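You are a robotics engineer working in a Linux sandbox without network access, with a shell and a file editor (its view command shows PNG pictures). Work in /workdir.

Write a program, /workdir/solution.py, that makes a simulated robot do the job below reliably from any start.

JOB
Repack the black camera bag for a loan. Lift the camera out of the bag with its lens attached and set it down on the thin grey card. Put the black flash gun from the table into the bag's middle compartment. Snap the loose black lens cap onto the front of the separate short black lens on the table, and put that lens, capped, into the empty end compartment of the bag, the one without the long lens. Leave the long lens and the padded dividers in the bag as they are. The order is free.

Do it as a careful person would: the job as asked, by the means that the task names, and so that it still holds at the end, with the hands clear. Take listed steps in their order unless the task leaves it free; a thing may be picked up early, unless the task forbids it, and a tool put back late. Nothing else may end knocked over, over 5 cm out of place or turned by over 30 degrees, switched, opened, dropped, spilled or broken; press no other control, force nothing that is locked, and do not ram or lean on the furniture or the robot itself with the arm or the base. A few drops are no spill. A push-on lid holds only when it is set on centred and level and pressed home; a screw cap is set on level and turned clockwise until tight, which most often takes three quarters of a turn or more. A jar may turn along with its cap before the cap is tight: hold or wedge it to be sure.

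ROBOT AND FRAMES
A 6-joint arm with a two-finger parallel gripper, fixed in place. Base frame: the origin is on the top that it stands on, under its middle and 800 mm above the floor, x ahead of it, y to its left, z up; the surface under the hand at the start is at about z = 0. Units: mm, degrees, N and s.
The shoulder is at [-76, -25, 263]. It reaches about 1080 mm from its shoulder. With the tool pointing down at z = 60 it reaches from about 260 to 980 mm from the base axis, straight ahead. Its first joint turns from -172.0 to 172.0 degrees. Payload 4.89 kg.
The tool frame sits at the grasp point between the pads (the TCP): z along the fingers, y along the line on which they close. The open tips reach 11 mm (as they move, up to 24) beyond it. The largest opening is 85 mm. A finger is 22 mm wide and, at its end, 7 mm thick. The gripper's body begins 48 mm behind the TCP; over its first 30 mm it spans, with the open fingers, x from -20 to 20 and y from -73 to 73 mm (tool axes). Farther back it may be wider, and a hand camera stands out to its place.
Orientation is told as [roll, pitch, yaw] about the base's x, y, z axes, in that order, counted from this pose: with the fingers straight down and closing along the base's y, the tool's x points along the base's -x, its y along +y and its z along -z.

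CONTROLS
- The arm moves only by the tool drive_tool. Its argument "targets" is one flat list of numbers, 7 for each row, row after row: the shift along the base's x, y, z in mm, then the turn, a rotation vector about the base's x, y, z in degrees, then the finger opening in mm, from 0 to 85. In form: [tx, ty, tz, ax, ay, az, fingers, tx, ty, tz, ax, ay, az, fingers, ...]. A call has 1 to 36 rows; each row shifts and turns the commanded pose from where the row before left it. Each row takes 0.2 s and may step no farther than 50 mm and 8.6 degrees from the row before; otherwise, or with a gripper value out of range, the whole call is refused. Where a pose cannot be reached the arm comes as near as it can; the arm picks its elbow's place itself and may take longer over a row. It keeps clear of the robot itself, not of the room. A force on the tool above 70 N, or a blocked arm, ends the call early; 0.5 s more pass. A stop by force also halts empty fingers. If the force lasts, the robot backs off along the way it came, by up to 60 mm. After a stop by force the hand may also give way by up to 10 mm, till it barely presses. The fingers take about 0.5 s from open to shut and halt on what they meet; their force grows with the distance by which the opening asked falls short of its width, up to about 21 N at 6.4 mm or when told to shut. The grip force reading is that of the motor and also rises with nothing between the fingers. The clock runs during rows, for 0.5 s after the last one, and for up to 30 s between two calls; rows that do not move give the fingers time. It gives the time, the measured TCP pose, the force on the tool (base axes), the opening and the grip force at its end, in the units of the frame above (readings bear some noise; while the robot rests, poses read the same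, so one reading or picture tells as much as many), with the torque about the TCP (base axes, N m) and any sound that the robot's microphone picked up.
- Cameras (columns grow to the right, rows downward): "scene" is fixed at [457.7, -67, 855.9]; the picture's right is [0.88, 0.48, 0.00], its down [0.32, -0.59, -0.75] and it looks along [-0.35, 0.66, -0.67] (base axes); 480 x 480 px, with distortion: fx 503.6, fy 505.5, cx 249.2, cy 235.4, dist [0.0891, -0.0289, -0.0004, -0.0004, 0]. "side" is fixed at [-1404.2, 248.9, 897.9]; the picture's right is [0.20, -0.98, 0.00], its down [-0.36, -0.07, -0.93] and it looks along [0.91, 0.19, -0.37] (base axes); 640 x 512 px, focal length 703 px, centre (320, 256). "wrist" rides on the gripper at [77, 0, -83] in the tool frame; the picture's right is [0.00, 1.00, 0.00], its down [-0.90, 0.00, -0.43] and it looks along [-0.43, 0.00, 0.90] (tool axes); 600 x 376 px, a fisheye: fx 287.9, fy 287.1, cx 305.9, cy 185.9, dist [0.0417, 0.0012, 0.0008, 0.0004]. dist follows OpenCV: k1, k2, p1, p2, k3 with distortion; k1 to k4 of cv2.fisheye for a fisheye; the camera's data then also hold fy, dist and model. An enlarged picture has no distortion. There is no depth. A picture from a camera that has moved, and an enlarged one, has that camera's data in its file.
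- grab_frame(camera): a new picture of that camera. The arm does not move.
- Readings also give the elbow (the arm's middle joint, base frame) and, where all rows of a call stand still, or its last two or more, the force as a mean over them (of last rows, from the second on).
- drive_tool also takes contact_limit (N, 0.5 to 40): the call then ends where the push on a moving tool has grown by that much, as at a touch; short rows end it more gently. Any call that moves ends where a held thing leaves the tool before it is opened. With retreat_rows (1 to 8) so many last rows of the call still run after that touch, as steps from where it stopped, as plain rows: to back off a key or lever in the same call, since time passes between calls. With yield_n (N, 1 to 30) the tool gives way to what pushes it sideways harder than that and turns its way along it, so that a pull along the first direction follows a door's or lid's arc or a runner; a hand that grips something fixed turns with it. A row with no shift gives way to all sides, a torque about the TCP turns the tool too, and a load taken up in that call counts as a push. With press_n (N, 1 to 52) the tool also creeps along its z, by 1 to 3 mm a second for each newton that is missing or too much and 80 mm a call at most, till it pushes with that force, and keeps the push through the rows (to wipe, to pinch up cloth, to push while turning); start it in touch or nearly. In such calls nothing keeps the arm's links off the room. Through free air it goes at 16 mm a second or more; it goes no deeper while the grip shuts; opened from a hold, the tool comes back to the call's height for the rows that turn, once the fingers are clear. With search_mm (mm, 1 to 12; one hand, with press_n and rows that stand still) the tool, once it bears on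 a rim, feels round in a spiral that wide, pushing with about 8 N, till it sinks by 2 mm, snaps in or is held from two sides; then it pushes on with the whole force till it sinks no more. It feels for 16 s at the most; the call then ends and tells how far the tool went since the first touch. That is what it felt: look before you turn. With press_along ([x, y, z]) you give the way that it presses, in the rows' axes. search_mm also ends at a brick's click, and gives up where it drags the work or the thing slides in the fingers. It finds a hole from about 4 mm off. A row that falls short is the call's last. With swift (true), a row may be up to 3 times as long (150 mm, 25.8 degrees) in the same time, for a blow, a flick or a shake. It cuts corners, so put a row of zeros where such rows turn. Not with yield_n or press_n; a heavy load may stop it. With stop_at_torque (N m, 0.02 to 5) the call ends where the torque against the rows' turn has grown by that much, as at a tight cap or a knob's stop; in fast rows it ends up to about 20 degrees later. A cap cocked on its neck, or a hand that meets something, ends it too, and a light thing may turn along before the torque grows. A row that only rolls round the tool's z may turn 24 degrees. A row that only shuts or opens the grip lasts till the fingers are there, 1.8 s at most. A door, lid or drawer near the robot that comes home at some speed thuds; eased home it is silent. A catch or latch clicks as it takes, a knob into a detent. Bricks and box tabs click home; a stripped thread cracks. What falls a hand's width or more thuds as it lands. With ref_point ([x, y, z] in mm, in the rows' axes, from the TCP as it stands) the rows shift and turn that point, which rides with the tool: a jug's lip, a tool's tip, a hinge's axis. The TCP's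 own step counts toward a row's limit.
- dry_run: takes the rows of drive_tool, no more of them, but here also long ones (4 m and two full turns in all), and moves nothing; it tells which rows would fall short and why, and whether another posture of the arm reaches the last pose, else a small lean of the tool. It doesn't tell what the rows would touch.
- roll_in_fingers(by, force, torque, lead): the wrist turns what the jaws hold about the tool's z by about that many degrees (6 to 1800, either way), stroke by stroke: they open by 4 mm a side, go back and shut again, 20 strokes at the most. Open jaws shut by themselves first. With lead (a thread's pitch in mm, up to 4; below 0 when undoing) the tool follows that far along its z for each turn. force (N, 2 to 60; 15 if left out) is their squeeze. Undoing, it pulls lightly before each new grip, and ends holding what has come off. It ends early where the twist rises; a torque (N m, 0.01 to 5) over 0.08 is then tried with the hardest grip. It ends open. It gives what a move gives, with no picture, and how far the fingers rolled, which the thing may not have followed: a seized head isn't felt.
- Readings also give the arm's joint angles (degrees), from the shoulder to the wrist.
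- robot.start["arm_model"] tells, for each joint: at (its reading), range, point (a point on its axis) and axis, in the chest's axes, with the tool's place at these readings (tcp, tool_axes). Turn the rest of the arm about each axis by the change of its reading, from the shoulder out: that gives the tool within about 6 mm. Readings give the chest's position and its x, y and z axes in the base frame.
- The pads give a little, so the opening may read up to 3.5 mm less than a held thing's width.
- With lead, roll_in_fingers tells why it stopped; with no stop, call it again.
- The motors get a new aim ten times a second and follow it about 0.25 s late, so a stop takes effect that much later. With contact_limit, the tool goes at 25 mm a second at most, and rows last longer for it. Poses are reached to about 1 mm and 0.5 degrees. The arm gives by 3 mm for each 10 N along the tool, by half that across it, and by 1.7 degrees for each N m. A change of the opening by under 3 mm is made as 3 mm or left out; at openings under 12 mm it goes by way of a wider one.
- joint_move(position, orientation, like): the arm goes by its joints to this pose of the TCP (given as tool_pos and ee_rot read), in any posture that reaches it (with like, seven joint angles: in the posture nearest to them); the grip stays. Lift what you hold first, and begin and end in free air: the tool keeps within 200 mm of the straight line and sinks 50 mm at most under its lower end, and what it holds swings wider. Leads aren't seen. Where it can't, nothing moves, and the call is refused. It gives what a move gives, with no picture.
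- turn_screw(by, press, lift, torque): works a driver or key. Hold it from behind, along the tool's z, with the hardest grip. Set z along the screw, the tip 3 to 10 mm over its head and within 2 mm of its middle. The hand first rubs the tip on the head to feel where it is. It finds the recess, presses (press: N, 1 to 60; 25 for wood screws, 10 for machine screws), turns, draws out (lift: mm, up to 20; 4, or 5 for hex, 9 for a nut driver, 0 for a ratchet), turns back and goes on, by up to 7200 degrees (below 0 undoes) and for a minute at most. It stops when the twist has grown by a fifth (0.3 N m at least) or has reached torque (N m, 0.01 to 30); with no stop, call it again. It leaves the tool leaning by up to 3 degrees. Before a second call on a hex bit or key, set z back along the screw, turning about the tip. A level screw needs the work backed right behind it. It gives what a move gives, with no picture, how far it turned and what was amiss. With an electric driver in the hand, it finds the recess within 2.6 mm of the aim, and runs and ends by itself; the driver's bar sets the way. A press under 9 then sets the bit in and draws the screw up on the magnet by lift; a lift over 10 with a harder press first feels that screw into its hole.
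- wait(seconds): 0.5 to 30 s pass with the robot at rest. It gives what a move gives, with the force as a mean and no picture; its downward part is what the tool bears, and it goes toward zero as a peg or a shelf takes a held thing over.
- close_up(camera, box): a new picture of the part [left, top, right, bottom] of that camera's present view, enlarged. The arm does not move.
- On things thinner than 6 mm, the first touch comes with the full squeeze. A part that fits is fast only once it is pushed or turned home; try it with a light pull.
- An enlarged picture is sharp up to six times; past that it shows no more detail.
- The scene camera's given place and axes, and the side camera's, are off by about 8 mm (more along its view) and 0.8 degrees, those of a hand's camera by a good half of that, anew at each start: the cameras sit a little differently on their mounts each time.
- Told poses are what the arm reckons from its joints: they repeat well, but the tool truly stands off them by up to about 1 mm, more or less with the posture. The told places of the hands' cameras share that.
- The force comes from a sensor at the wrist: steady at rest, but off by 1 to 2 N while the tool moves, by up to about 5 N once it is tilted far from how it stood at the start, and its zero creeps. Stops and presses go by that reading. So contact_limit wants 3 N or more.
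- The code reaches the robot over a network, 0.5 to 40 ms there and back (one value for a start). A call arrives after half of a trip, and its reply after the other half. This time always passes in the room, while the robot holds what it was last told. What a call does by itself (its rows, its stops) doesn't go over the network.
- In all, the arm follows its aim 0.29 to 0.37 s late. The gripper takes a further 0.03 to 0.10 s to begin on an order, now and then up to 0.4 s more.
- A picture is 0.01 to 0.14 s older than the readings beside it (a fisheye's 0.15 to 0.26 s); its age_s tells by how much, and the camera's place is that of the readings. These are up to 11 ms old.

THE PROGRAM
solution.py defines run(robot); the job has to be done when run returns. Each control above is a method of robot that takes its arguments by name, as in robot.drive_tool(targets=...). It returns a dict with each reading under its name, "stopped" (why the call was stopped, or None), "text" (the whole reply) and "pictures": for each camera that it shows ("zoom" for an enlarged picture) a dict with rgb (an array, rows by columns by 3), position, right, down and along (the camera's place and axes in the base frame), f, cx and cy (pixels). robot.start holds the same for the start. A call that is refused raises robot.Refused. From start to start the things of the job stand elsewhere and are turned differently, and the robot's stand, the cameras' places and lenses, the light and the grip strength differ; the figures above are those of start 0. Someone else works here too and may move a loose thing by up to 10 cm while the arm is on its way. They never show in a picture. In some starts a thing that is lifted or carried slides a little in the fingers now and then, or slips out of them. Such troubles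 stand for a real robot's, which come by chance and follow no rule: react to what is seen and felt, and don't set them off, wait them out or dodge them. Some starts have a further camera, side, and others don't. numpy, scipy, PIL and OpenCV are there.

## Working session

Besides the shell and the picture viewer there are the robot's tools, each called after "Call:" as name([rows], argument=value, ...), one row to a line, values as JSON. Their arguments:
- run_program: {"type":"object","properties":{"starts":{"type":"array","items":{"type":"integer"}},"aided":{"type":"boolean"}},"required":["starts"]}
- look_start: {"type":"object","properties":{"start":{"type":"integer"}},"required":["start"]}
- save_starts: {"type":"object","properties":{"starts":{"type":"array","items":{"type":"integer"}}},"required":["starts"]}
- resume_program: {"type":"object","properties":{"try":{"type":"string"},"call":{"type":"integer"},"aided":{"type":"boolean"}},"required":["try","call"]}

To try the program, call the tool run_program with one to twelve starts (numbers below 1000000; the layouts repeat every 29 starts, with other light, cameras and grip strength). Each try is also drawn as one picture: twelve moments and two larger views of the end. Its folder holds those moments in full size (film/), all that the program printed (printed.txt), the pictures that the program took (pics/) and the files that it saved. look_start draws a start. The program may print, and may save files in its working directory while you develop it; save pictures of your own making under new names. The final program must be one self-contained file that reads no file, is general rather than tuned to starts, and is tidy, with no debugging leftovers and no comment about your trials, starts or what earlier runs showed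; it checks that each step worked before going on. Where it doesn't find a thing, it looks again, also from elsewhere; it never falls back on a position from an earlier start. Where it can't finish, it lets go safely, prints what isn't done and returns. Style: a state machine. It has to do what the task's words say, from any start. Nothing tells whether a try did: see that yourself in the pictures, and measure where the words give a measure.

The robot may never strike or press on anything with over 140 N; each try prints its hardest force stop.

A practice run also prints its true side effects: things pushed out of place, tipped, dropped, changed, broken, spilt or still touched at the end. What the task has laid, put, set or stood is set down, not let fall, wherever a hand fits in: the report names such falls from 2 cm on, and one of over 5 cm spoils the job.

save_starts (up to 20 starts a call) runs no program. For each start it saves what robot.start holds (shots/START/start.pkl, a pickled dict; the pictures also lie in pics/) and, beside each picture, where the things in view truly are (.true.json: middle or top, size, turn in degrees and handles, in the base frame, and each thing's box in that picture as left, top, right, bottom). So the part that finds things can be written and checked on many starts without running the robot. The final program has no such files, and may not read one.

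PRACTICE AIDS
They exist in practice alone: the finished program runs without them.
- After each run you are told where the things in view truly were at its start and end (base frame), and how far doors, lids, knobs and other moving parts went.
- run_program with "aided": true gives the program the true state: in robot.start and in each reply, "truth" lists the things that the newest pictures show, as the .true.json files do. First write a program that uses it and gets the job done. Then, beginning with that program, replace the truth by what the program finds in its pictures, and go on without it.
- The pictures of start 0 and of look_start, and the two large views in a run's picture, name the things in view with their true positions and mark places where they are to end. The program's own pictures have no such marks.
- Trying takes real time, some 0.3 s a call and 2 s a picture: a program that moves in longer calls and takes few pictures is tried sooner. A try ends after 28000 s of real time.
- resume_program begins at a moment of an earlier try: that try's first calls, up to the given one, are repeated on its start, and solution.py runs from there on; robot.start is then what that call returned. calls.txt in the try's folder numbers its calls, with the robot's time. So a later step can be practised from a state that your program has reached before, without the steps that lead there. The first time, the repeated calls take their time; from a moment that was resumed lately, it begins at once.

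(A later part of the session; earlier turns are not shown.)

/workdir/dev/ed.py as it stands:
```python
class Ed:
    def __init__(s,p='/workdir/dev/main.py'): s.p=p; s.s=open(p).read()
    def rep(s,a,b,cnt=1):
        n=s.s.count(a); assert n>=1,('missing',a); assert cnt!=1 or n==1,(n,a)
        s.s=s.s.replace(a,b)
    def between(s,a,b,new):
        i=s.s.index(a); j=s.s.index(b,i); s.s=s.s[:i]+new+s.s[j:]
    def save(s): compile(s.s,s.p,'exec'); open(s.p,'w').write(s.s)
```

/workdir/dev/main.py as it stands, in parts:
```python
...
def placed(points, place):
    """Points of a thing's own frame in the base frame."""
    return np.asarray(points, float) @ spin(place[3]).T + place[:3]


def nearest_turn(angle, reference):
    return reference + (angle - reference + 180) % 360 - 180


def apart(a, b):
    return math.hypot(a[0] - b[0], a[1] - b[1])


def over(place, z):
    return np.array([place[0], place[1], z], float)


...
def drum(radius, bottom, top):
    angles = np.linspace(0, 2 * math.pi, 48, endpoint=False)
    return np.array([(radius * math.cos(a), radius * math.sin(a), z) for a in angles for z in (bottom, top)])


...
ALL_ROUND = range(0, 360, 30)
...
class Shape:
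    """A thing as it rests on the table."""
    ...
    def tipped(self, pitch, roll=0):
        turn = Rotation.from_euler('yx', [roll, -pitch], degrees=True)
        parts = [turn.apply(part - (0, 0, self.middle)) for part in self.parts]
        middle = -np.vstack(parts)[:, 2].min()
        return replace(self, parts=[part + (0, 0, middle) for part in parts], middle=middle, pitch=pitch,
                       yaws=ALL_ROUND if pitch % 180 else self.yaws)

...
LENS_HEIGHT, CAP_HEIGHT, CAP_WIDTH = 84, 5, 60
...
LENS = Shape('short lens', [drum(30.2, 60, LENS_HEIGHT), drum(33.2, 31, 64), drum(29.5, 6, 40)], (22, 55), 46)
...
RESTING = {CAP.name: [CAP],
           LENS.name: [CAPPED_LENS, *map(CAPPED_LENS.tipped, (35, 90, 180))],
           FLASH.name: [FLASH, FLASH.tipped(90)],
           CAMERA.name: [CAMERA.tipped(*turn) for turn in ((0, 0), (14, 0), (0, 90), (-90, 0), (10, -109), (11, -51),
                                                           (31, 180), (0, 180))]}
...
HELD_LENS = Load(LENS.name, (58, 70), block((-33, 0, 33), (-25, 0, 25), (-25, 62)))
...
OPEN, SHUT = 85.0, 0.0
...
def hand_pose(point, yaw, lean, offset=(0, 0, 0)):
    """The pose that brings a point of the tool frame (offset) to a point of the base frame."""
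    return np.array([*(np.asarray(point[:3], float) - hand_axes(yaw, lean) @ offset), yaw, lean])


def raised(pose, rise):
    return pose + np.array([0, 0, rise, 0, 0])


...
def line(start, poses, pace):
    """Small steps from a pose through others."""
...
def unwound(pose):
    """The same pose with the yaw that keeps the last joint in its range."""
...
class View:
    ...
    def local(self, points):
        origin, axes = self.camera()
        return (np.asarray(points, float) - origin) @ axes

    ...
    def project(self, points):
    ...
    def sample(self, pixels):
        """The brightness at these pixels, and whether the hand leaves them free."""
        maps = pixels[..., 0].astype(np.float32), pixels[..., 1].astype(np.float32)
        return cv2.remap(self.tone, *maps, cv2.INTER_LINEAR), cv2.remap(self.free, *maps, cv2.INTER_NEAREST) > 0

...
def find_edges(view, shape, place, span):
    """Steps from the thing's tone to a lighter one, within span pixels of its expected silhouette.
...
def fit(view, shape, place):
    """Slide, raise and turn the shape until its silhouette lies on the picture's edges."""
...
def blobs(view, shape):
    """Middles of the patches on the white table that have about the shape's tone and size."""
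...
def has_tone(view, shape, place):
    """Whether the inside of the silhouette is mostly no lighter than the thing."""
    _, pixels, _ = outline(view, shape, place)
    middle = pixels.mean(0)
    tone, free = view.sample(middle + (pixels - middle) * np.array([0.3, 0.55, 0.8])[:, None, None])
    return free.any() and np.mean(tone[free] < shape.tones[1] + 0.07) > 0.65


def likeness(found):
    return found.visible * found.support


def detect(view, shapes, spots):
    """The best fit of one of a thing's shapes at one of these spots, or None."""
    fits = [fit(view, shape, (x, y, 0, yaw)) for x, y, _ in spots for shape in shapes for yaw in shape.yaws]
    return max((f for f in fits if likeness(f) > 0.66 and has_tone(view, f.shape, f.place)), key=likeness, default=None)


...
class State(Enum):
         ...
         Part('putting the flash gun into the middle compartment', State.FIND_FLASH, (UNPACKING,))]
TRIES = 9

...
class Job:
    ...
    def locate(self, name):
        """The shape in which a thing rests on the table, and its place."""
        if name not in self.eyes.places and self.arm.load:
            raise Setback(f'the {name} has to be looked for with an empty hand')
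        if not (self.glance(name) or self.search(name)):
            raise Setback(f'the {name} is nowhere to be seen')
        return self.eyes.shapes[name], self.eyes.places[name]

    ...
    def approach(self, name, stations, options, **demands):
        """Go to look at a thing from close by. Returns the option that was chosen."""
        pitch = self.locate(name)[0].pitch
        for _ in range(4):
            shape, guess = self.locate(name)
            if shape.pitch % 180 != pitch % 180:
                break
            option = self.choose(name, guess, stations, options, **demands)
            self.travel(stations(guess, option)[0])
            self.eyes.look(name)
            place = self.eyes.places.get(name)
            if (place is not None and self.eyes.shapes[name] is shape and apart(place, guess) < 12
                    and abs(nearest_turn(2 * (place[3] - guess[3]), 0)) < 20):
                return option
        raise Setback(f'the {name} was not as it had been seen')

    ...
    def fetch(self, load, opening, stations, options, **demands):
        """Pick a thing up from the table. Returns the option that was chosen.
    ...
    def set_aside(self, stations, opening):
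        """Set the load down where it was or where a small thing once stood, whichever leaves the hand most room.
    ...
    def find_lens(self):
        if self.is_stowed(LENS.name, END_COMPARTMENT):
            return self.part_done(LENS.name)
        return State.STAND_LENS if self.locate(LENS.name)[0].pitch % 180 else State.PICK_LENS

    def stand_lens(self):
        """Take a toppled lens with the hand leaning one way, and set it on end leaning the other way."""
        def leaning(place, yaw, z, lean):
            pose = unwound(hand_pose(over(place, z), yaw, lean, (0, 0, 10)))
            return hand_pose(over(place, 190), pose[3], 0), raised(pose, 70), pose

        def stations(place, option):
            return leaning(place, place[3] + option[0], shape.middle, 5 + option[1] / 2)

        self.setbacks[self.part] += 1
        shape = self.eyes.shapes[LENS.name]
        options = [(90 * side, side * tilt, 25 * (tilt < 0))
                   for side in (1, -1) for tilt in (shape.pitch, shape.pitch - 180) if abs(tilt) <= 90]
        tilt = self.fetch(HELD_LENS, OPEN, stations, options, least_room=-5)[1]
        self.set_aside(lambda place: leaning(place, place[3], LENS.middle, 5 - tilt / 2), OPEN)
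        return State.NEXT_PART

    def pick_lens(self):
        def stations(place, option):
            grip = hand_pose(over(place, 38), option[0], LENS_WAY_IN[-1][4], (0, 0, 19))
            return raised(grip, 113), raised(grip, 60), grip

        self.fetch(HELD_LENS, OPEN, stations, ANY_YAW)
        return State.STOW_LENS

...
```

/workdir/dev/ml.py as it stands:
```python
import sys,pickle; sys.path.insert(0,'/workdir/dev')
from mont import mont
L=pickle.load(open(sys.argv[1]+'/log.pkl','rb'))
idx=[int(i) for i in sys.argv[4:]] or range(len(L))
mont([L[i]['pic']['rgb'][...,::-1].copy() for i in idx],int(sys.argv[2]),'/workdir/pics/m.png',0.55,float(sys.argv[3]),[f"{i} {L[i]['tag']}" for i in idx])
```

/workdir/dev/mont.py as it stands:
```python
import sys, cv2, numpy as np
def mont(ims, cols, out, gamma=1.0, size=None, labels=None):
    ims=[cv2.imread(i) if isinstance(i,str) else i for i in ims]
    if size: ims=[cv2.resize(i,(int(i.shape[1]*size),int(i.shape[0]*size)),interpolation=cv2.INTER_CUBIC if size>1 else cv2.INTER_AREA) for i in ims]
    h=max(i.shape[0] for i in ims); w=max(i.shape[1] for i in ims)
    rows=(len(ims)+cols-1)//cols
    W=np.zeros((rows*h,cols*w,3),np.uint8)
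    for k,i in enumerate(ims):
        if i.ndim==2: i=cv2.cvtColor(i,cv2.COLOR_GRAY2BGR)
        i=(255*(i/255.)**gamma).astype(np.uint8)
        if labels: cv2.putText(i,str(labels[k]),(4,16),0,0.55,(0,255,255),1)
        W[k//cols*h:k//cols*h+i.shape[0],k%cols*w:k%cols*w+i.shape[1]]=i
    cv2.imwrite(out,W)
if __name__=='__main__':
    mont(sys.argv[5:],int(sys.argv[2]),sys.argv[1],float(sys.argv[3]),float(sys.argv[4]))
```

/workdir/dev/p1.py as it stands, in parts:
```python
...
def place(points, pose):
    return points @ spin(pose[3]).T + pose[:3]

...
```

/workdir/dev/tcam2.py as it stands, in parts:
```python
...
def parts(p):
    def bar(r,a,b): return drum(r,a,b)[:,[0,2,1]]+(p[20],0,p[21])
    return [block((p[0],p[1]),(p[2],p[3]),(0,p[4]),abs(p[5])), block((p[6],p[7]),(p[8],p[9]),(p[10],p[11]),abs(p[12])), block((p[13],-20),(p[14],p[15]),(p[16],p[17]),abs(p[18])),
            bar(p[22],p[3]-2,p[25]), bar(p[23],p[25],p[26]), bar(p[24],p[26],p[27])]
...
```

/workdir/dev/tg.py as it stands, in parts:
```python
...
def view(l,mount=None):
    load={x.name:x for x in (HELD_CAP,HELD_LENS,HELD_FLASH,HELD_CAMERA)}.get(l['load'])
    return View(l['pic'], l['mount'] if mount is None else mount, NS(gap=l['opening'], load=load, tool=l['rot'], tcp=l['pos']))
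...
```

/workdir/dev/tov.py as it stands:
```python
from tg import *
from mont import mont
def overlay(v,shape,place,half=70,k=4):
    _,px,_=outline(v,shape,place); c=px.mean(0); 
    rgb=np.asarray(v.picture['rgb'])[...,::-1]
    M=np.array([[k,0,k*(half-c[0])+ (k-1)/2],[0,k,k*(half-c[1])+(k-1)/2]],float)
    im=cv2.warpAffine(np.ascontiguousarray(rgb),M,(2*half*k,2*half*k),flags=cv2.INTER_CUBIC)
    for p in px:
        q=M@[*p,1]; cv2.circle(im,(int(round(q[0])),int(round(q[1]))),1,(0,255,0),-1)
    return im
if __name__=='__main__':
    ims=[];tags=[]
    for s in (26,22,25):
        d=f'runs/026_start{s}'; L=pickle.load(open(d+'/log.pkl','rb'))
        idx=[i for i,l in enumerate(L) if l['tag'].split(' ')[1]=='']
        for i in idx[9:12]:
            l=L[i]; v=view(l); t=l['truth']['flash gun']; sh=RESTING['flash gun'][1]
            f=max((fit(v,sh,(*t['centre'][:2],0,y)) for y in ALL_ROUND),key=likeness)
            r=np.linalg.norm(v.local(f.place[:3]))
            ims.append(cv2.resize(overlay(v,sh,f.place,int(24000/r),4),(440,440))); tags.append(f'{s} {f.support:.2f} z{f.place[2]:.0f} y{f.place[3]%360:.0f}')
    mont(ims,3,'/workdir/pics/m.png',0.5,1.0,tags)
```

```bash
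cd /workdir && cat > dev/tl.py <<'E'
from tg import *
d=sys.argv[1]; name=sys.argv[2]; L=pickle.load(open(d+'/log.pkl','rb'))
TRUE={'camera':'reflex camera','short lens':'fixed telephoto lens','flash gun':'flash gun','lens cap':'fifty-five millimetre lens cap'}
for i in range(int(sys.argv[3]),min(len(L),int(sys.argv[4]))):
    l=L[i]; t=l['truth'].get(TRUE[name]); p=l['places'].get(name); q=L[min(i+1,len(L)-1)]['places'].get(name)
    out=''
    if l['pic']['rgb'].shape[0]==376 and t:
        v=view(l); fs=[max((fit(v,sh,(*t['centre'][:2],0,y)) for y in sh.yaws),key=likeness) for sh in RESTING[name]]
        out=' '.join(f'{f.visible:.2f}*{f.support:.2f}' for f in fs)
    print(i,l['tag'],l['pos'].round().tolist(),'true',t and (np.round(t['centre']).tolist(),t.get('tilt')),'after',None if q is None else q.round().tolist(),out)
E
PYTHONPATH=$PYTHONPATH:dev python3 dev/tl.py runs/028_start17 "short lens" 12 30; python3 dev/ml.py runs/028_start17 3 0.75 15 16 17 18 19 20 21 22 23
```

```text
12 54 pick_lens [477.0, 166.0, 169.0] true ([476.0, 163.0, 42.0], 0) after [476.0, 163.0, 0.0, 0.0] 1.00*0.84 0.63*0.69 0.82*0.29 1.00*0.87
13 57 pick_lens [479.0, 166.0, 117.0] true ([476.0, 163.0, 42.0], 0) after None 1.00*0.82 0.78*0.33 0.81*0.34 1.00*0.76
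14 64 find_lens [797.0, 329.0, 362.0] true ([478.0, 267.0, 33.0], 90) after None 0.00*0.00 0.00*0.00 0.00*0.00 0.00*0.00
15 66 find_lens [554.0, 171.0, 350.0] true ([478.0, 267.0, 33.0], 90) after [480.0, 267.0, 0.0, 24.0] 0.84*0.33 1.00*0.79 1.00*0.76 0.85*0.42
16 68 stand_lens [480.0, 266.0, 190.0] true ([478.0, 267.0, 33.0], 90) after [474.0, 273.0, 0.0, 212.0] 0.95*0.39 0.90*0.44 1.00*0.79 0.95*0.33
17 71 find_lens [796.0, 330.0, 362.0] true ([478.0, 267.0, 33.0], 90) after [474.0, 273.0, 0.0, 212.0] 0.00*0.00 0.00*0.00 0.00*0.00 0.00*0.00
18 73 stand_lens [474.0, 273.0, 190.0] true ([478.0, 267.0, 33.0], 90) after [474.0, 273.0, 0.0, 211.0] 0.92*0.50 0.92*0.45 1.00*0.80 0.93*0.49
19 76 stand_lens [479.0, 266.0, 110.0] true ([478.0, 267.0, 33.0], 90) after None 0.68*0.40 1.00*0.37 0.96*0.71 0.65*0.35
20 87 find_lens [796.0, 331.0, 361.0] true ([476.0, 272.0, 47.0], 179) after None 0.00*0.00 0.00*0.00 0.00*0.00 0.00*0.00
21 89 find_lens [451.0, 236.0, 349.0] true ([476.0, 272.0, 47.0], 179) after [475.0, 270.0, 0.0, 0.0] 1.00*0.71 1.00*0.48 1.00*0.24 1.00*0.71
22 91 pick_lens [477.0, 274.0, 170.0] true ([476.0, 272.0, 47.0], 179) after None 1.00*0.55 1.00*0.34 0.99*0.26 1.00*0.52
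23 93 pick_lens [456.0, 227.0, 350.0] true ([476.0, 272.0, 47.0], 179) after [475.0, 270.0, 0.0, 0.0] 1.00*0.96 1.00*0.37 1.00*0.28 1.00*0.96
24 95 pick_lens [478.0, 274.0, 170.0] true ([476.0, 272.0, 47.0], 179) after None 1.00*0.55 1.00*0.38 1.00*0.27 1.00*0.51
25 97 pick_lens [455.0, 229.0, 350.0] true ([476.0, 272.0, 47.0], 179) after [476.0, 270.0, 0.0, 0.0] 1.00*0.87 1.00*0.38 1.00*0.25 1.00*0.87
26 99 pick_lens [478.0, 273.0, 170.0] true ([476.0, 272.0, 47.0], 179) after None 1.00*0.58 1.00*0.37 1.00*0.27 1.00*0.54
27 101 pick_lens [456.0, 229.0, 350.0] true ([476.0, 272.0, 47.0], 179) after [475.0, 271.0, 0.0, 0.0] 1.00*0.90 1.00*0.47 1.00*0.27 1.00*0.88
28 103 pick_lens [477.0, 275.0, 169.0] true ([476.0, 272.0, 47.0], 179) after None 1.00*0.56 1.00*0.37 0.99*0.26 1.00*0.50
29 106 find_lens [797.0, 329.0, 362.0] true ([476.0, 272.0, 47.0], 179) after None 0.00*0.00 0.00*0.00 0.00*0.00 0.00*0.00
```

View /workdir/pics/m.png

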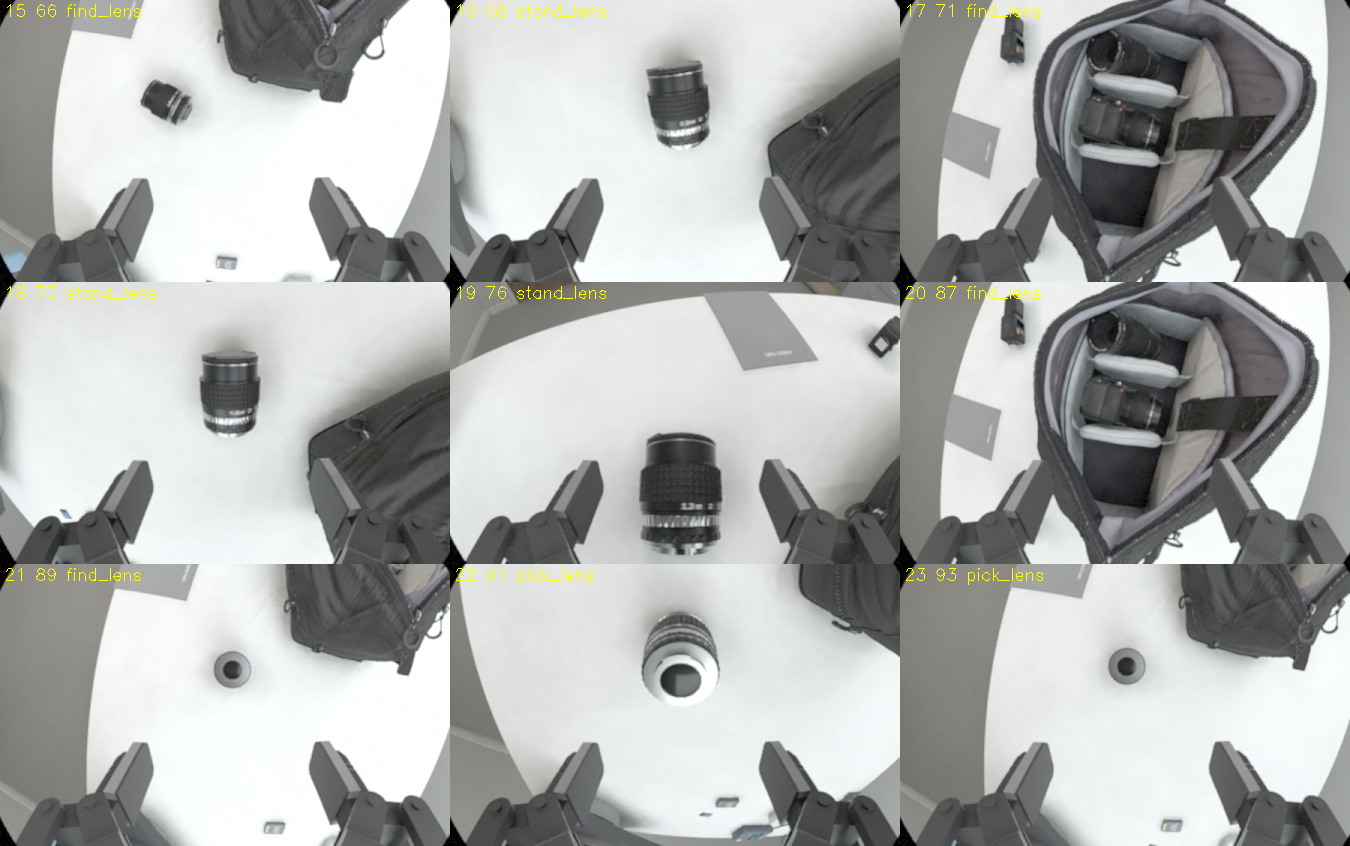

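```bash
cd /workdir && cat > dev/tprof.py <<'E'
from tg import *
from tov import overlay
from mont import mont
L=pickle.load(open('runs/028_start17/log.pkl','rb'))
ims=[]
for i in (18,19):
    l=L[i]; v=view(l); t=l['truth']['fixed telephoto lens']; c=l['truth']['fifty-five millimetre lens cap']
    ax=np.array(c['centre'])-t['centre']; ax/=np.linalg.norm(ax); print(t,c['centre'])
    side=np.cross(ax,[0,0,1])
    zs=np.arange(100,-10,-0.2); xs=np.arange(-45,45,0.2)
    G=np.array(t['centre'])+(zs[:,None,None]-42)*ax+xs[None,:,None]*side
    px=v.project(G).astype(np.float32); im=cv2.remap(np.ascontiguousarray(v.picture['rgb'][...,::-1]),px,None,cv2.INTER_CUBIC)
    for z in range(0,100,10): cv2.line(im,(0,int((100-z)*5)),(25,int((100-z)*5)),(0,0,255)); cv2.putText(im,str(z),(28,int((100-z)*5)+4),0,0.4,(0,0,255))
    for x in (-30,30): cv2.line(im,(int((x+45)*5),0),(int((x+45)*5),549),(0,255,0))
    ims.append(im)
cv2.imwrite('pics/m.png',np.hstack(ims))
E
PYTHONPATH=$PYTHONPATH:dev python3 dev/tprof.py
```

```text
{'name': 'fixed telephoto lens', 'centre': [478.0, 267.0, 33.0], 'size': [60.0, 60.0, 84.0], 'yaw': -149.0, 'tilt': 90, 'foot_top_z': [-9.0, 76.0]} [455.0, 306.0, 33.0]
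{'name': 'fixed telephoto lens', 'centre': [478.0, 267.0, 33.0], 'size': [60.0, 60.0, 84.0], 'yaw': -149.0, 'tilt': 90, 'foot_top_z': [-9.0, 76.0]} [455.0, 306.0, 33.0]
```

View /workdir/pics/m.png

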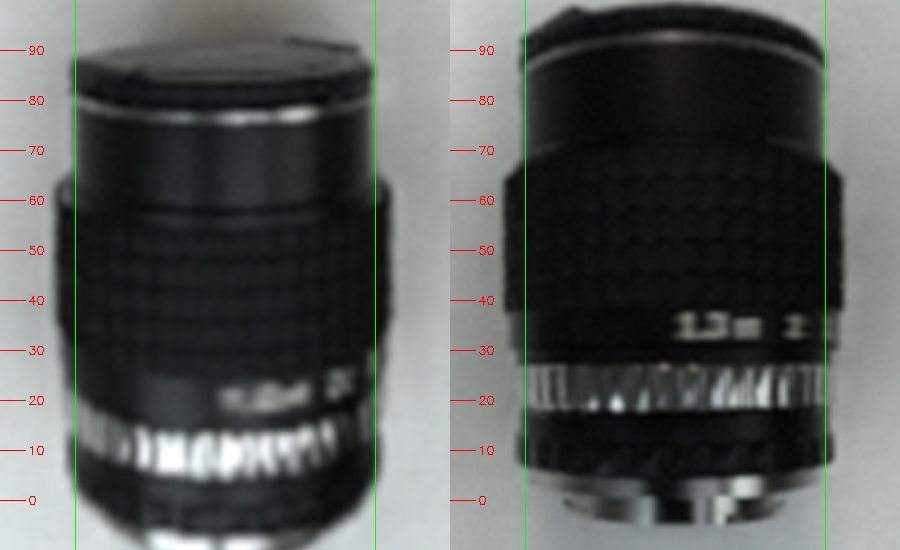

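```bash
cd /workdir && python3 - <<'E'
import sys; sys.path.insert(0,'dev')
from ed import Ed
e=Ed()
e.rep('''    pitch: float = 0  # how far it has tipped toward its y
''','''    chrome: int = 0  # so many of the first pieces are too light to show against the table
    pitch: float = 0  # how far it has tipped toward its y
''')
e.between("LENS = Shape('short lens'","FLASH = Shape(",'''LENS = Shape('short lens', [drum(31.5, 3, 9), drum(31.2, 9, 40), drum(33.2, 31, 64), drum(30.2, 60, LENS_HEIGHT)],
             (22, 55), 46, chrome=1)
CAPPED_LENS = replace(LENS, parts=[*LENS.parts[:-1], drum(30.2, 60, LENS_HEIGHT + 4)])
''')
e.rep("    for corners, hull in hulls:\n        ring","    for corners, hull in hulls[shape.chrome:]:\n        ring")
e.save()
E
cat > dev/tlens.py <<'E'
from tg import *
import main
from tov import overlay
from mont import mont
CASES=[('runs/028_start17',[12,13,15,16,18,19,21,22,23,24])]
for s in (24,28,23,22):
    d=f'runs/026_start{s}'; L=pickle.load(open(d+'/log.pkl','rb'))
    CASES.append((d,[i for i,l in enumerate(L) if l['tag'].split(' ')[1]==''][5:8]))
ims=[];tags=[]
for d,idx in CASES:
    L=pickle.load(open(d+'/log.pkl','rb'))
    for i in idx:
        l=L[i]; v=view(l); t=l['truth']['fixed telephoto lens']; c=l['truth']['fifty-five millimetre lens cap']
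        ax=np.array(c['centre'])-t['centre']; ty=math.degrees(math.atan2(ax[1],ax[0]))-90
        spots=[s for s in blobs(v,LENS) if apart(s,t['centre'])<60] or [np.array(t['centre'])]
        F=[fit(v,sh,(*s[:2],0,y)) for s in spots for sh in RESTING['short lens'] for y in sh.yaws]
        F.sort(key=likeness,reverse=True); seen=[];out=[]
        for f in F:
            k=(f.shape.pitch,round(nearest_turn(f.place[3]-ty,0)/90)%4 if f.shape.pitch%180 else 0)
            if k in seen: continue
            seen.append(k); out.append(f'{k} e{apart(f.place,np.array(t["centre"])+ax*4/45):.1f} z{f.place[2]:.0f} {f.visible:.2f}*{f.support:.2f}{"" if has_tone(v,f.shape,f.place) else " T"}')
        print(d[-2:],i,'z',round(l['pos'][2]),'tilt',t['tilt'],len(spots),' | '.join(out[:3]))
        f=F[0]; ims.append(cv2.resize(overlay(v,f.shape,f.place,int(20000/np.linalg.norm(v.local(f.place[:3]+(0,0,40)))),4),(230,230))); tags.append(f'{d[-2:]} {i}')
mont(ims,6,'/workdir/pics/m.png',0.5,1.0,tags)
E
PYTHONPATH=$PYTHONPATH:dev python3 dev/tlens.py
```

```text
17 12 z 169 tilt 0 1 (0, 0) e0.7 z1 1.00*0.92 | (35, 1) e14.4 z2 0.77*0.72 | (90, 1) e25.0 z9 0.87*0.48
17 13 z 117 tilt 0 1 (90, 2) e45.2 z3 0.92*0.46 | (90, 0) e24.0 z-1 0.76*0.51 | (90, 3) e31.4 z9 0.82*0.36
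17 15 z 350 tilt 90 1 (90, 0) e1.9 z-4 1.00*0.99 | (35, 0) e3.7 z-14 1.00*0.81 | (35, 2) e7.2 z-15 0.99*0.75
17 16 z 190 tilt 90 1 (90, 0) e0.7 z-1 1.00*0.81 | (90, 2) e3.6 z-1 1.00*0.79 | (35, 2) e5.7 z-18 1.00*0.57
17 18 z 190 tilt 90 1 (90, 0) e0.6 z-1 1.00*0.81 | (90, 2) e2.8 z-0 1.00*0.76 | (180, 0) e7.5 z2 0.91*0.63
17 19 z 110 tilt 90 1 (35, 1) e16.6 z-13 0.95*0.47 | (90, 0) e6.3 z1 1.00*0.43 | (90, 1) e12.6 z11 0.76*0.42
17 21 z 349 tilt 179 1 (0, 0) e2.1 z-2 1.00*0.71 | (35, 3) e16.0 z-13 1.00*0.67 | (35, 1) e4.8 z-9 1.00*0.44 T
17 22 z 170 tilt 179 1 (180, 0) e0.5 z3 1.00*0.81 | (0, 0) e0.2 z-4 1.00*0.56 T | (35, 2) e1.2 z3 1.00*0.46 TTraceback (most recent call last):
  File "/workdir/dev/tlens.py", line 16, in <module>
    F=[fit(v,sh,(*s[:2],0,y)) for s in spots for sh in RESTING['short lens'] for y in sh.yaws]
       ~~~^^^^^^^^^^^^^^^^^^^
  File "/workdir/dev/main.py", line 508, in fit
    points, pixels, normals, visible, _ = find_edges(view, shape, place, span)
                                          ~~~~~~~~~~^^^^^^^^^^^^^^^^^^^^^^^^^^
  File "/workdir/dev/main.py", line 484, in find_edges
    tone, free = view.sample(pixels[:, None] + steps[:, None] * normals[:, None])
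                 ~~~~~~~~~~~^^^^^^^^^^^^^^^^^^^^^^^^^^^^^^^^^^^^^^^^^^^^^^^^^^^^^
  File "/workdir/dev/main.py", line 443, in sample
    return cv2.remap(self.tone, *maps, cv2.INTER_LINEAR), cv2.remap(self.free, *maps, cv2.INTER_NEAREST) > 0
           ~~~~~~~~~^^^^^^^^^^^^^^^^^^^^^^^^^^^^^^^^^^^^
cv2.error: OpenCV(4.12.0) /io/opencv/modules/imgproc/src/imgwarp.cpp:1703: error: (-215:Assertion failed) !_map1.empty() in function 'remap'
```

View /workdir/pics/m.png

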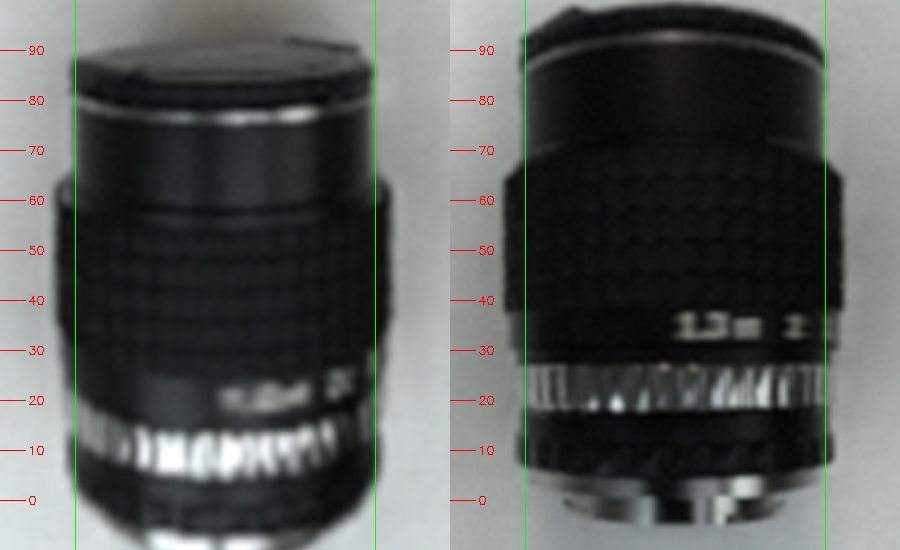

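```bash
cd /workdir && python3 - <<'E'
import sys; sys.path.insert(0,'dev')
from ed import Ed
e=Ed()
e.rep('''    chrome: int = 0  # so many of the first pieces are too light to show against the table
''','')
e.between("LENS = Shape('short lens'","FLASH = Shape(",'''LENS = Shape('short lens', [drum(30.8, 8, 40), drum(33.2, 31, 64), drum(30.2, 60, LENS_HEIGHT)], (22, 55), 46)
CAPPED_LENS = replace(LENS, parts=[*LENS.parts[:-1], drum(30.2, 60, LENS_HEIGHT + 4)])
LYING_LENS = replace(CAPPED_LENS, slack=1.5).tipped(90)
''')
e.rep("hulls[shape.chrome:]","hulls")
e.rep("LENS.name: [CAPPED_LENS, *map(CAPPED_LENS.tipped, (35, 90, 180))],","LENS.name: [CAPPED_LENS, CAPPED_LENS.tipped(35), LYING_LENS],")
e.rep('''        place += change @ nudges
    return Fit(shape, place, *find_edges(view, shape, place, 3)[3:])
''','''        place += change @ nudges
    if shape is LYING_LENS and is_chrome_first(view, place):
        return Fit(shape, place, visible, 0.0)
    return Fit(shape, place, *find_edges(view, shape, place, 3)[3:])
''')
e.rep('''Fit = namedtuple(''','''def is_chrome_first(view, place):
    """Whether a lying lens has its lighter end, the mount, toward the y of a place."""
    ends = placed([[(x, side * y, 45) for x in (-15, 0, 15) for y in range(16, 38)] for side in (1, -1)], place)
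    ahead, behind = view.sample(view.project(ends))[0].std(1)
    return ahead > behind


Fit = namedtuple(''')
e.save()
E
cat >> dev/tlens.py <<'E'
E
sed -i 's/^        f=F\[0\]; ims/        f=F[0]\n        if f.shape is LYING_LENS:\n            ends = placed([[(x, side * y, 45) for x in (-15, 0, 15) for y in range(16, 38)] for side in (1, -1)], f.place); T=v.sample(v.project(ends))[0]; print("      mean",T.mean(1).round(2),"std",T.std(1).round(2))\n        ims/' dev/tlens.py
PYTHONPATH=$PYTHONPATH:dev python3 dev/tlens.py
```

```text
17 12 z 169 tilt 0 1 (0, 0) e1.0 z0 1.00*0.86 | (35, 1) e30.1 z-12 0.93*0.81 | (35, 0) e25.5 z-6 0.84*0.59
17 13 z 117 tilt 0 1 (90, 0) e45.5 z3 0.92*0.52 | (90, 2) e38.9 z7 0.86*0.44 | (90, 1) e26.7 z4 0.53*0.63
      mean [0.23 0.17] std [0.02 0.02]
17 15 z 350 tilt 90 1 (90, 0) e2.1 z-4 1.00*0.78 | (35, 0) e1.3 z-16 1.00*0.77 | (35, 2) e10.4 z-11 0.96*0.69
      mean [0.09 0.22] std [0.02 0.12]
17 16 z 190 tilt 90 1 (90, 0) e0.5 z-1 1.00*0.82 | (35, 2) e5.2 z-14 0.99*0.48 | (35, 0) e6.1 z-16 0.80*0.56
      mean [0.16 0.44] std [0.1  0.27]
17 18 z 190 tilt 90 1 (90, 0) e0.4 z-0 1.00*0.83 | (35, 2) e4.6 z-14 0.97*0.51 | (0, 0) e7.6 z4 0.94*0.50
      mean [0.18 0.46] std [0.12 0.29]
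17 19 z 110 tilt 90 1 (90, 2) e19.7 z3 0.89*0.34 | (35, 1) e12.5 z-1 0.66*0.41 | (35, 2) e8.7 z-1 0.82*0.31
      mean [0.09 0.46] std [0.07 0.36]
17 21 z 349 tilt 179 1 (0, 0) e2.1 z-2 1.00*0.71 | (35, 3) e15.7 z-12 1.00*0.47 T | (35, 1) e13.0 z12 1.00*0.36 T
17 22 z 170 tilt 179 1 (0, 0) e0.5 z-3 1.00*0.53 T | (90, 2) e5.0 z4 1.00*0.35 T | (90, 0) e10.2 z6 1.00*0.33 T
17 23 z 350 tilt 179 1 (0, 0) e2.0 z-2 1.00*0.96 | (35, 1) e15.9 z-11 1.00*0.44 | (35, 2) e17.1 z-10 1.00*0.42
17 24 z 170 tilt 179 1 (0, 0) e0.3 z-2 1.00*0.51 T | (35, 2) e5.6 z-1 1.00*0.35 T | (90, 2) e4.8 z4 1.00*0.35 T
24 20 z 505 tilt 35 1 (35, 0) e1.2 z1 1.00*0.90 | (35, 2) e3.6 z-14 1.00*0.87 | (90, 2) e8.8 z-1 1.00*0.57
24 21 z 355 tilt 35 1 (35, 0) e2.0 z2 1.00*0.99 | (35, 1) e4.9 z-2 1.00*0.82 | (90, 0) e5.8 z1 1.00*0.42
24 22 z 335 tilt 35 1 (35, 0) e1.2 z1 1.00*0.98 | (35, 2) e6.4 z7 1.00*0.73 | (0, 0) e1.6 z3 0.78*0.76
28 20 z 505 tilt 90 1 (90, 0) e2.1 z1 1.00*0.96 | (35, 0) e2.0 z-8 1.00*0.82 | (35, 2) e3.5 z-5 1.00*0.79
      mean [0.17 0.31] std [0.1  0.22]
28 21 z 356 tilt 90 1 (90, 0) e2.3 z1 1.00*0.91 | (35, 2) e3.6 z-10 1.00*0.70 | (35, 0) e2.9 z-9 1.00*0.70
      mean [0.17 0.28] std [0.12 0.21]
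28 22 z 335 tilt 90 1 (90, 0) e2.5 z1 1.00*0.91 | (35, 0) e2.1 z-12 1.00*0.66 | (35, 2) e4.3 z-8 1.00*0.65
      mean [0.16 0.27] std [0.1  0.21]
23 26 z 504 tilt 90 1 (90, 3) e5.6 z-2 1.00*0.95 | (35, 3) e3.0 z-9 1.00*0.82 | (35, 1) e6.5 z-8 1.00*0.79
      mean [0.14 0.29] std [0.04 0.17]
23 27 z 356 tilt 90 1 (90, 0) e0.7 z-1 1.00*0.92 | (35, 0) e3.5 z-13 1.00*0.70 | (35, 2) e2.2 z-7 1.00*0.69
      mean [0.12 0.28] std [0.04 0.18]
23 28 z 335 tilt 90 1 (90, 0) e0.7 z-2 1.00*0.92 | (35, 0) e4.1 z-14 1.00*0.66 | (35, 2) e2.1 z-9 1.00*0.64
      mean [0.12 0.28] std [0.04 0.2 ]
22 20 z 505 tilt 0 1 (0, 0) e0.9 z1 1.00*1.00 | (35, 0) e11.9 z4 1.00*0.48 | (35, 1) e11.2 z4 1.00*0.46
22 21 z 355 tilt 0 1 (0, 0) e1.2 z1 1.00*1.00 | (35, 0) e14.3 z-11 1.00*0.59 | (35, 2) e13.0 z8 1.00*0.37
22 22 z 335 tilt 0 1 (0, 0) e1.3 z2 1.00*1.00 | (35, 0) e12.7 z12 1.00*0.36 | (35, 1) e11.0 z12 1.00*0.36
```

View /workdir/pics/m.png

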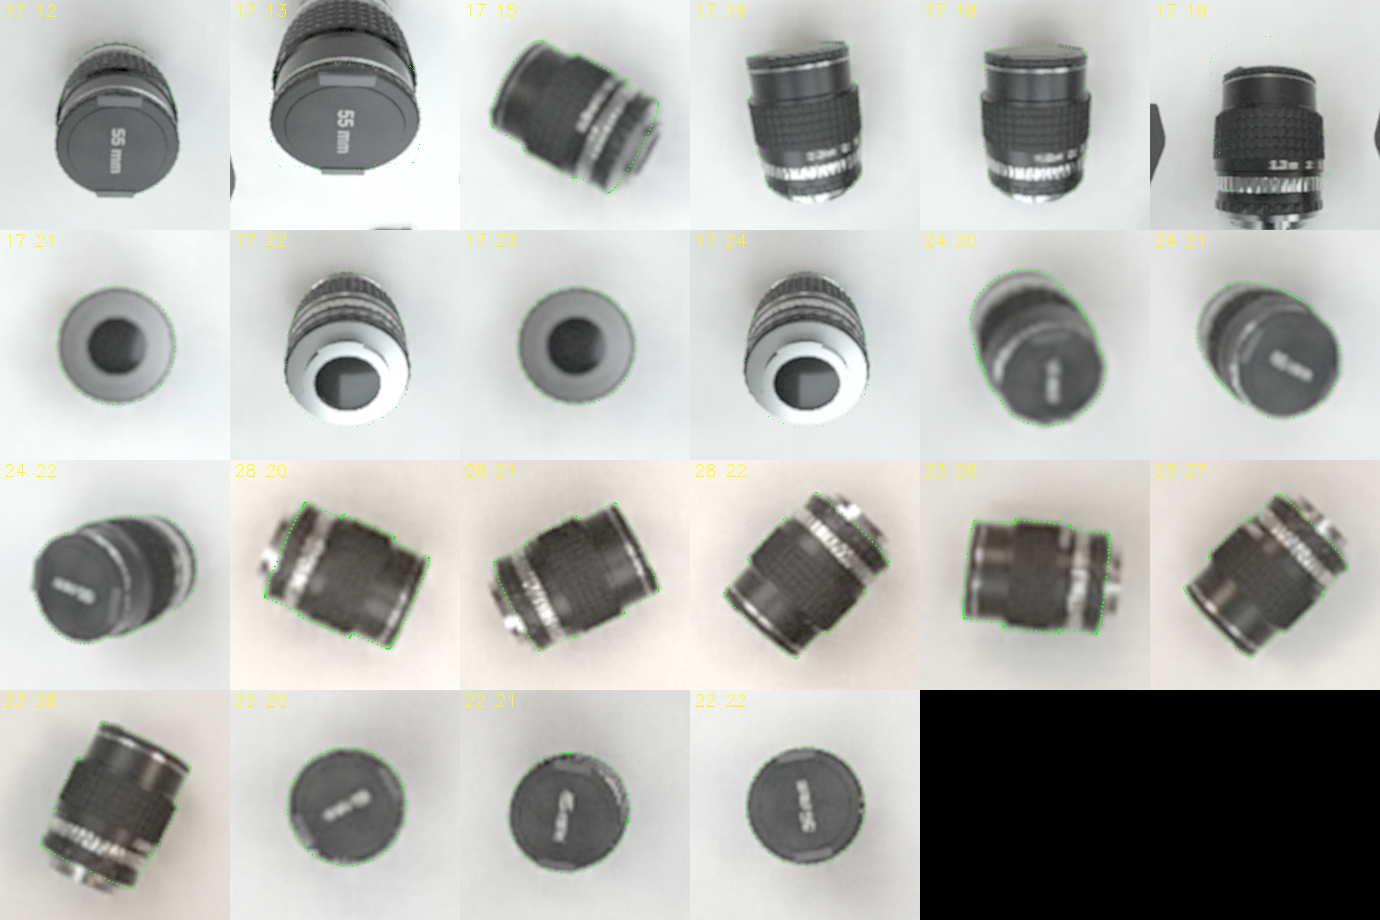

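```bash
cd /workdir && python3 - <<'E'
import sys; sys.path.insert(0,'dev')
from ed import Ed
e=Ed()
e.rep("[0].std(1)","[0].mean(1)")
e.rep('''        return replace(self, parts=[part + (0, 0, middle) for part in parts], middle=middle, pitch=pitch,
                       yaws=ALL_ROUND if pitch % 180 else self.yaws)''','''        parts = [part + (0, 0, middle) for part in parts]
        return replace(self, parts=parts, middle=middle, pitch=pitch, yaws=ALL_ROUND)''')
e.rep('''def likeness(found):
    return found.visible * found.support
''','''def likeness(found):
    """A shape that fits only when sunk or lifted is less likely to be the right one."""
    return found.visible * found.support - abs(found.place[2]) / 100
''')
e.rep('''    return max((f for f in fits if likeness(f) > 0.66 and has_tone(view, f.shape, f.place)), key=likeness, default=None)''',
'''    good = [f for f in fits if f.visible * f.support > 0.66 and has_tone(view, f.shape, f.place)]
    return max(good, key=likeness, default=None)''')
e.rep("if shape.pitch % 180 != pitch % 180:","if shape.pitch != pitch:")
e.rep("self.locate(LENS.name)[0].pitch % 180 else","self.locate(LENS.name)[0].pitch else")
e.between("    def stand_lens(self):","    def pick_lens(self):",'''    def stand_lens(self):
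        """Take a toppled lens with the hand leaning over its cap, and set it on end leaning the other way.

        Where the hand has no room to lean, the lens is first laid elsewhere.
        """
        def leaning(place, yaw, z, lean):
            pose = unwound(hand_pose(over(place, z), yaw, lean, (0, 0, 10)))
            return hand_pose(over(place, 190), pose[3], 0), raised(pose, 70), pose

        def stations(place, option):
            return leaning(place, place[3] + option[0], shape.middle, 5 + option[1] / 2)

        self.setbacks[self.part] += 1
        shape = self.eyes.shapes[LENS.name]
        options = [(90 * side, side * tilt, cost) for tilt, cost in ((shape.pitch, 0), (0, 40)) for side in (1, -1)]
        option = self.fetch(HELD_LENS, OPEN, stations, options, least_room=-5)
        if option[1]:
            self.set_aside(lambda place: leaning(place, place[3], LENS.middle, 5 - option[1] / 2), OPEN)
        else:
            self.set_aside(lambda place: (*stations(place, option), *stations(place, options[0])), OPEN)
        return State.NEXT_PART

''')
e.rep("TRIES = 9","TRIES = 12")
e.save()
E
cat > dev/plan.py <<'E'
PLAN={'camera':(8,32),'short lens':(6,26),'flash gun':(6,26)}; SEED=0
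E
cat dev/main.py dev/tail.py dev/dropper.py dev/plan.py > solution.py; python3 -c "import solution"
```

```text
(no output)
```

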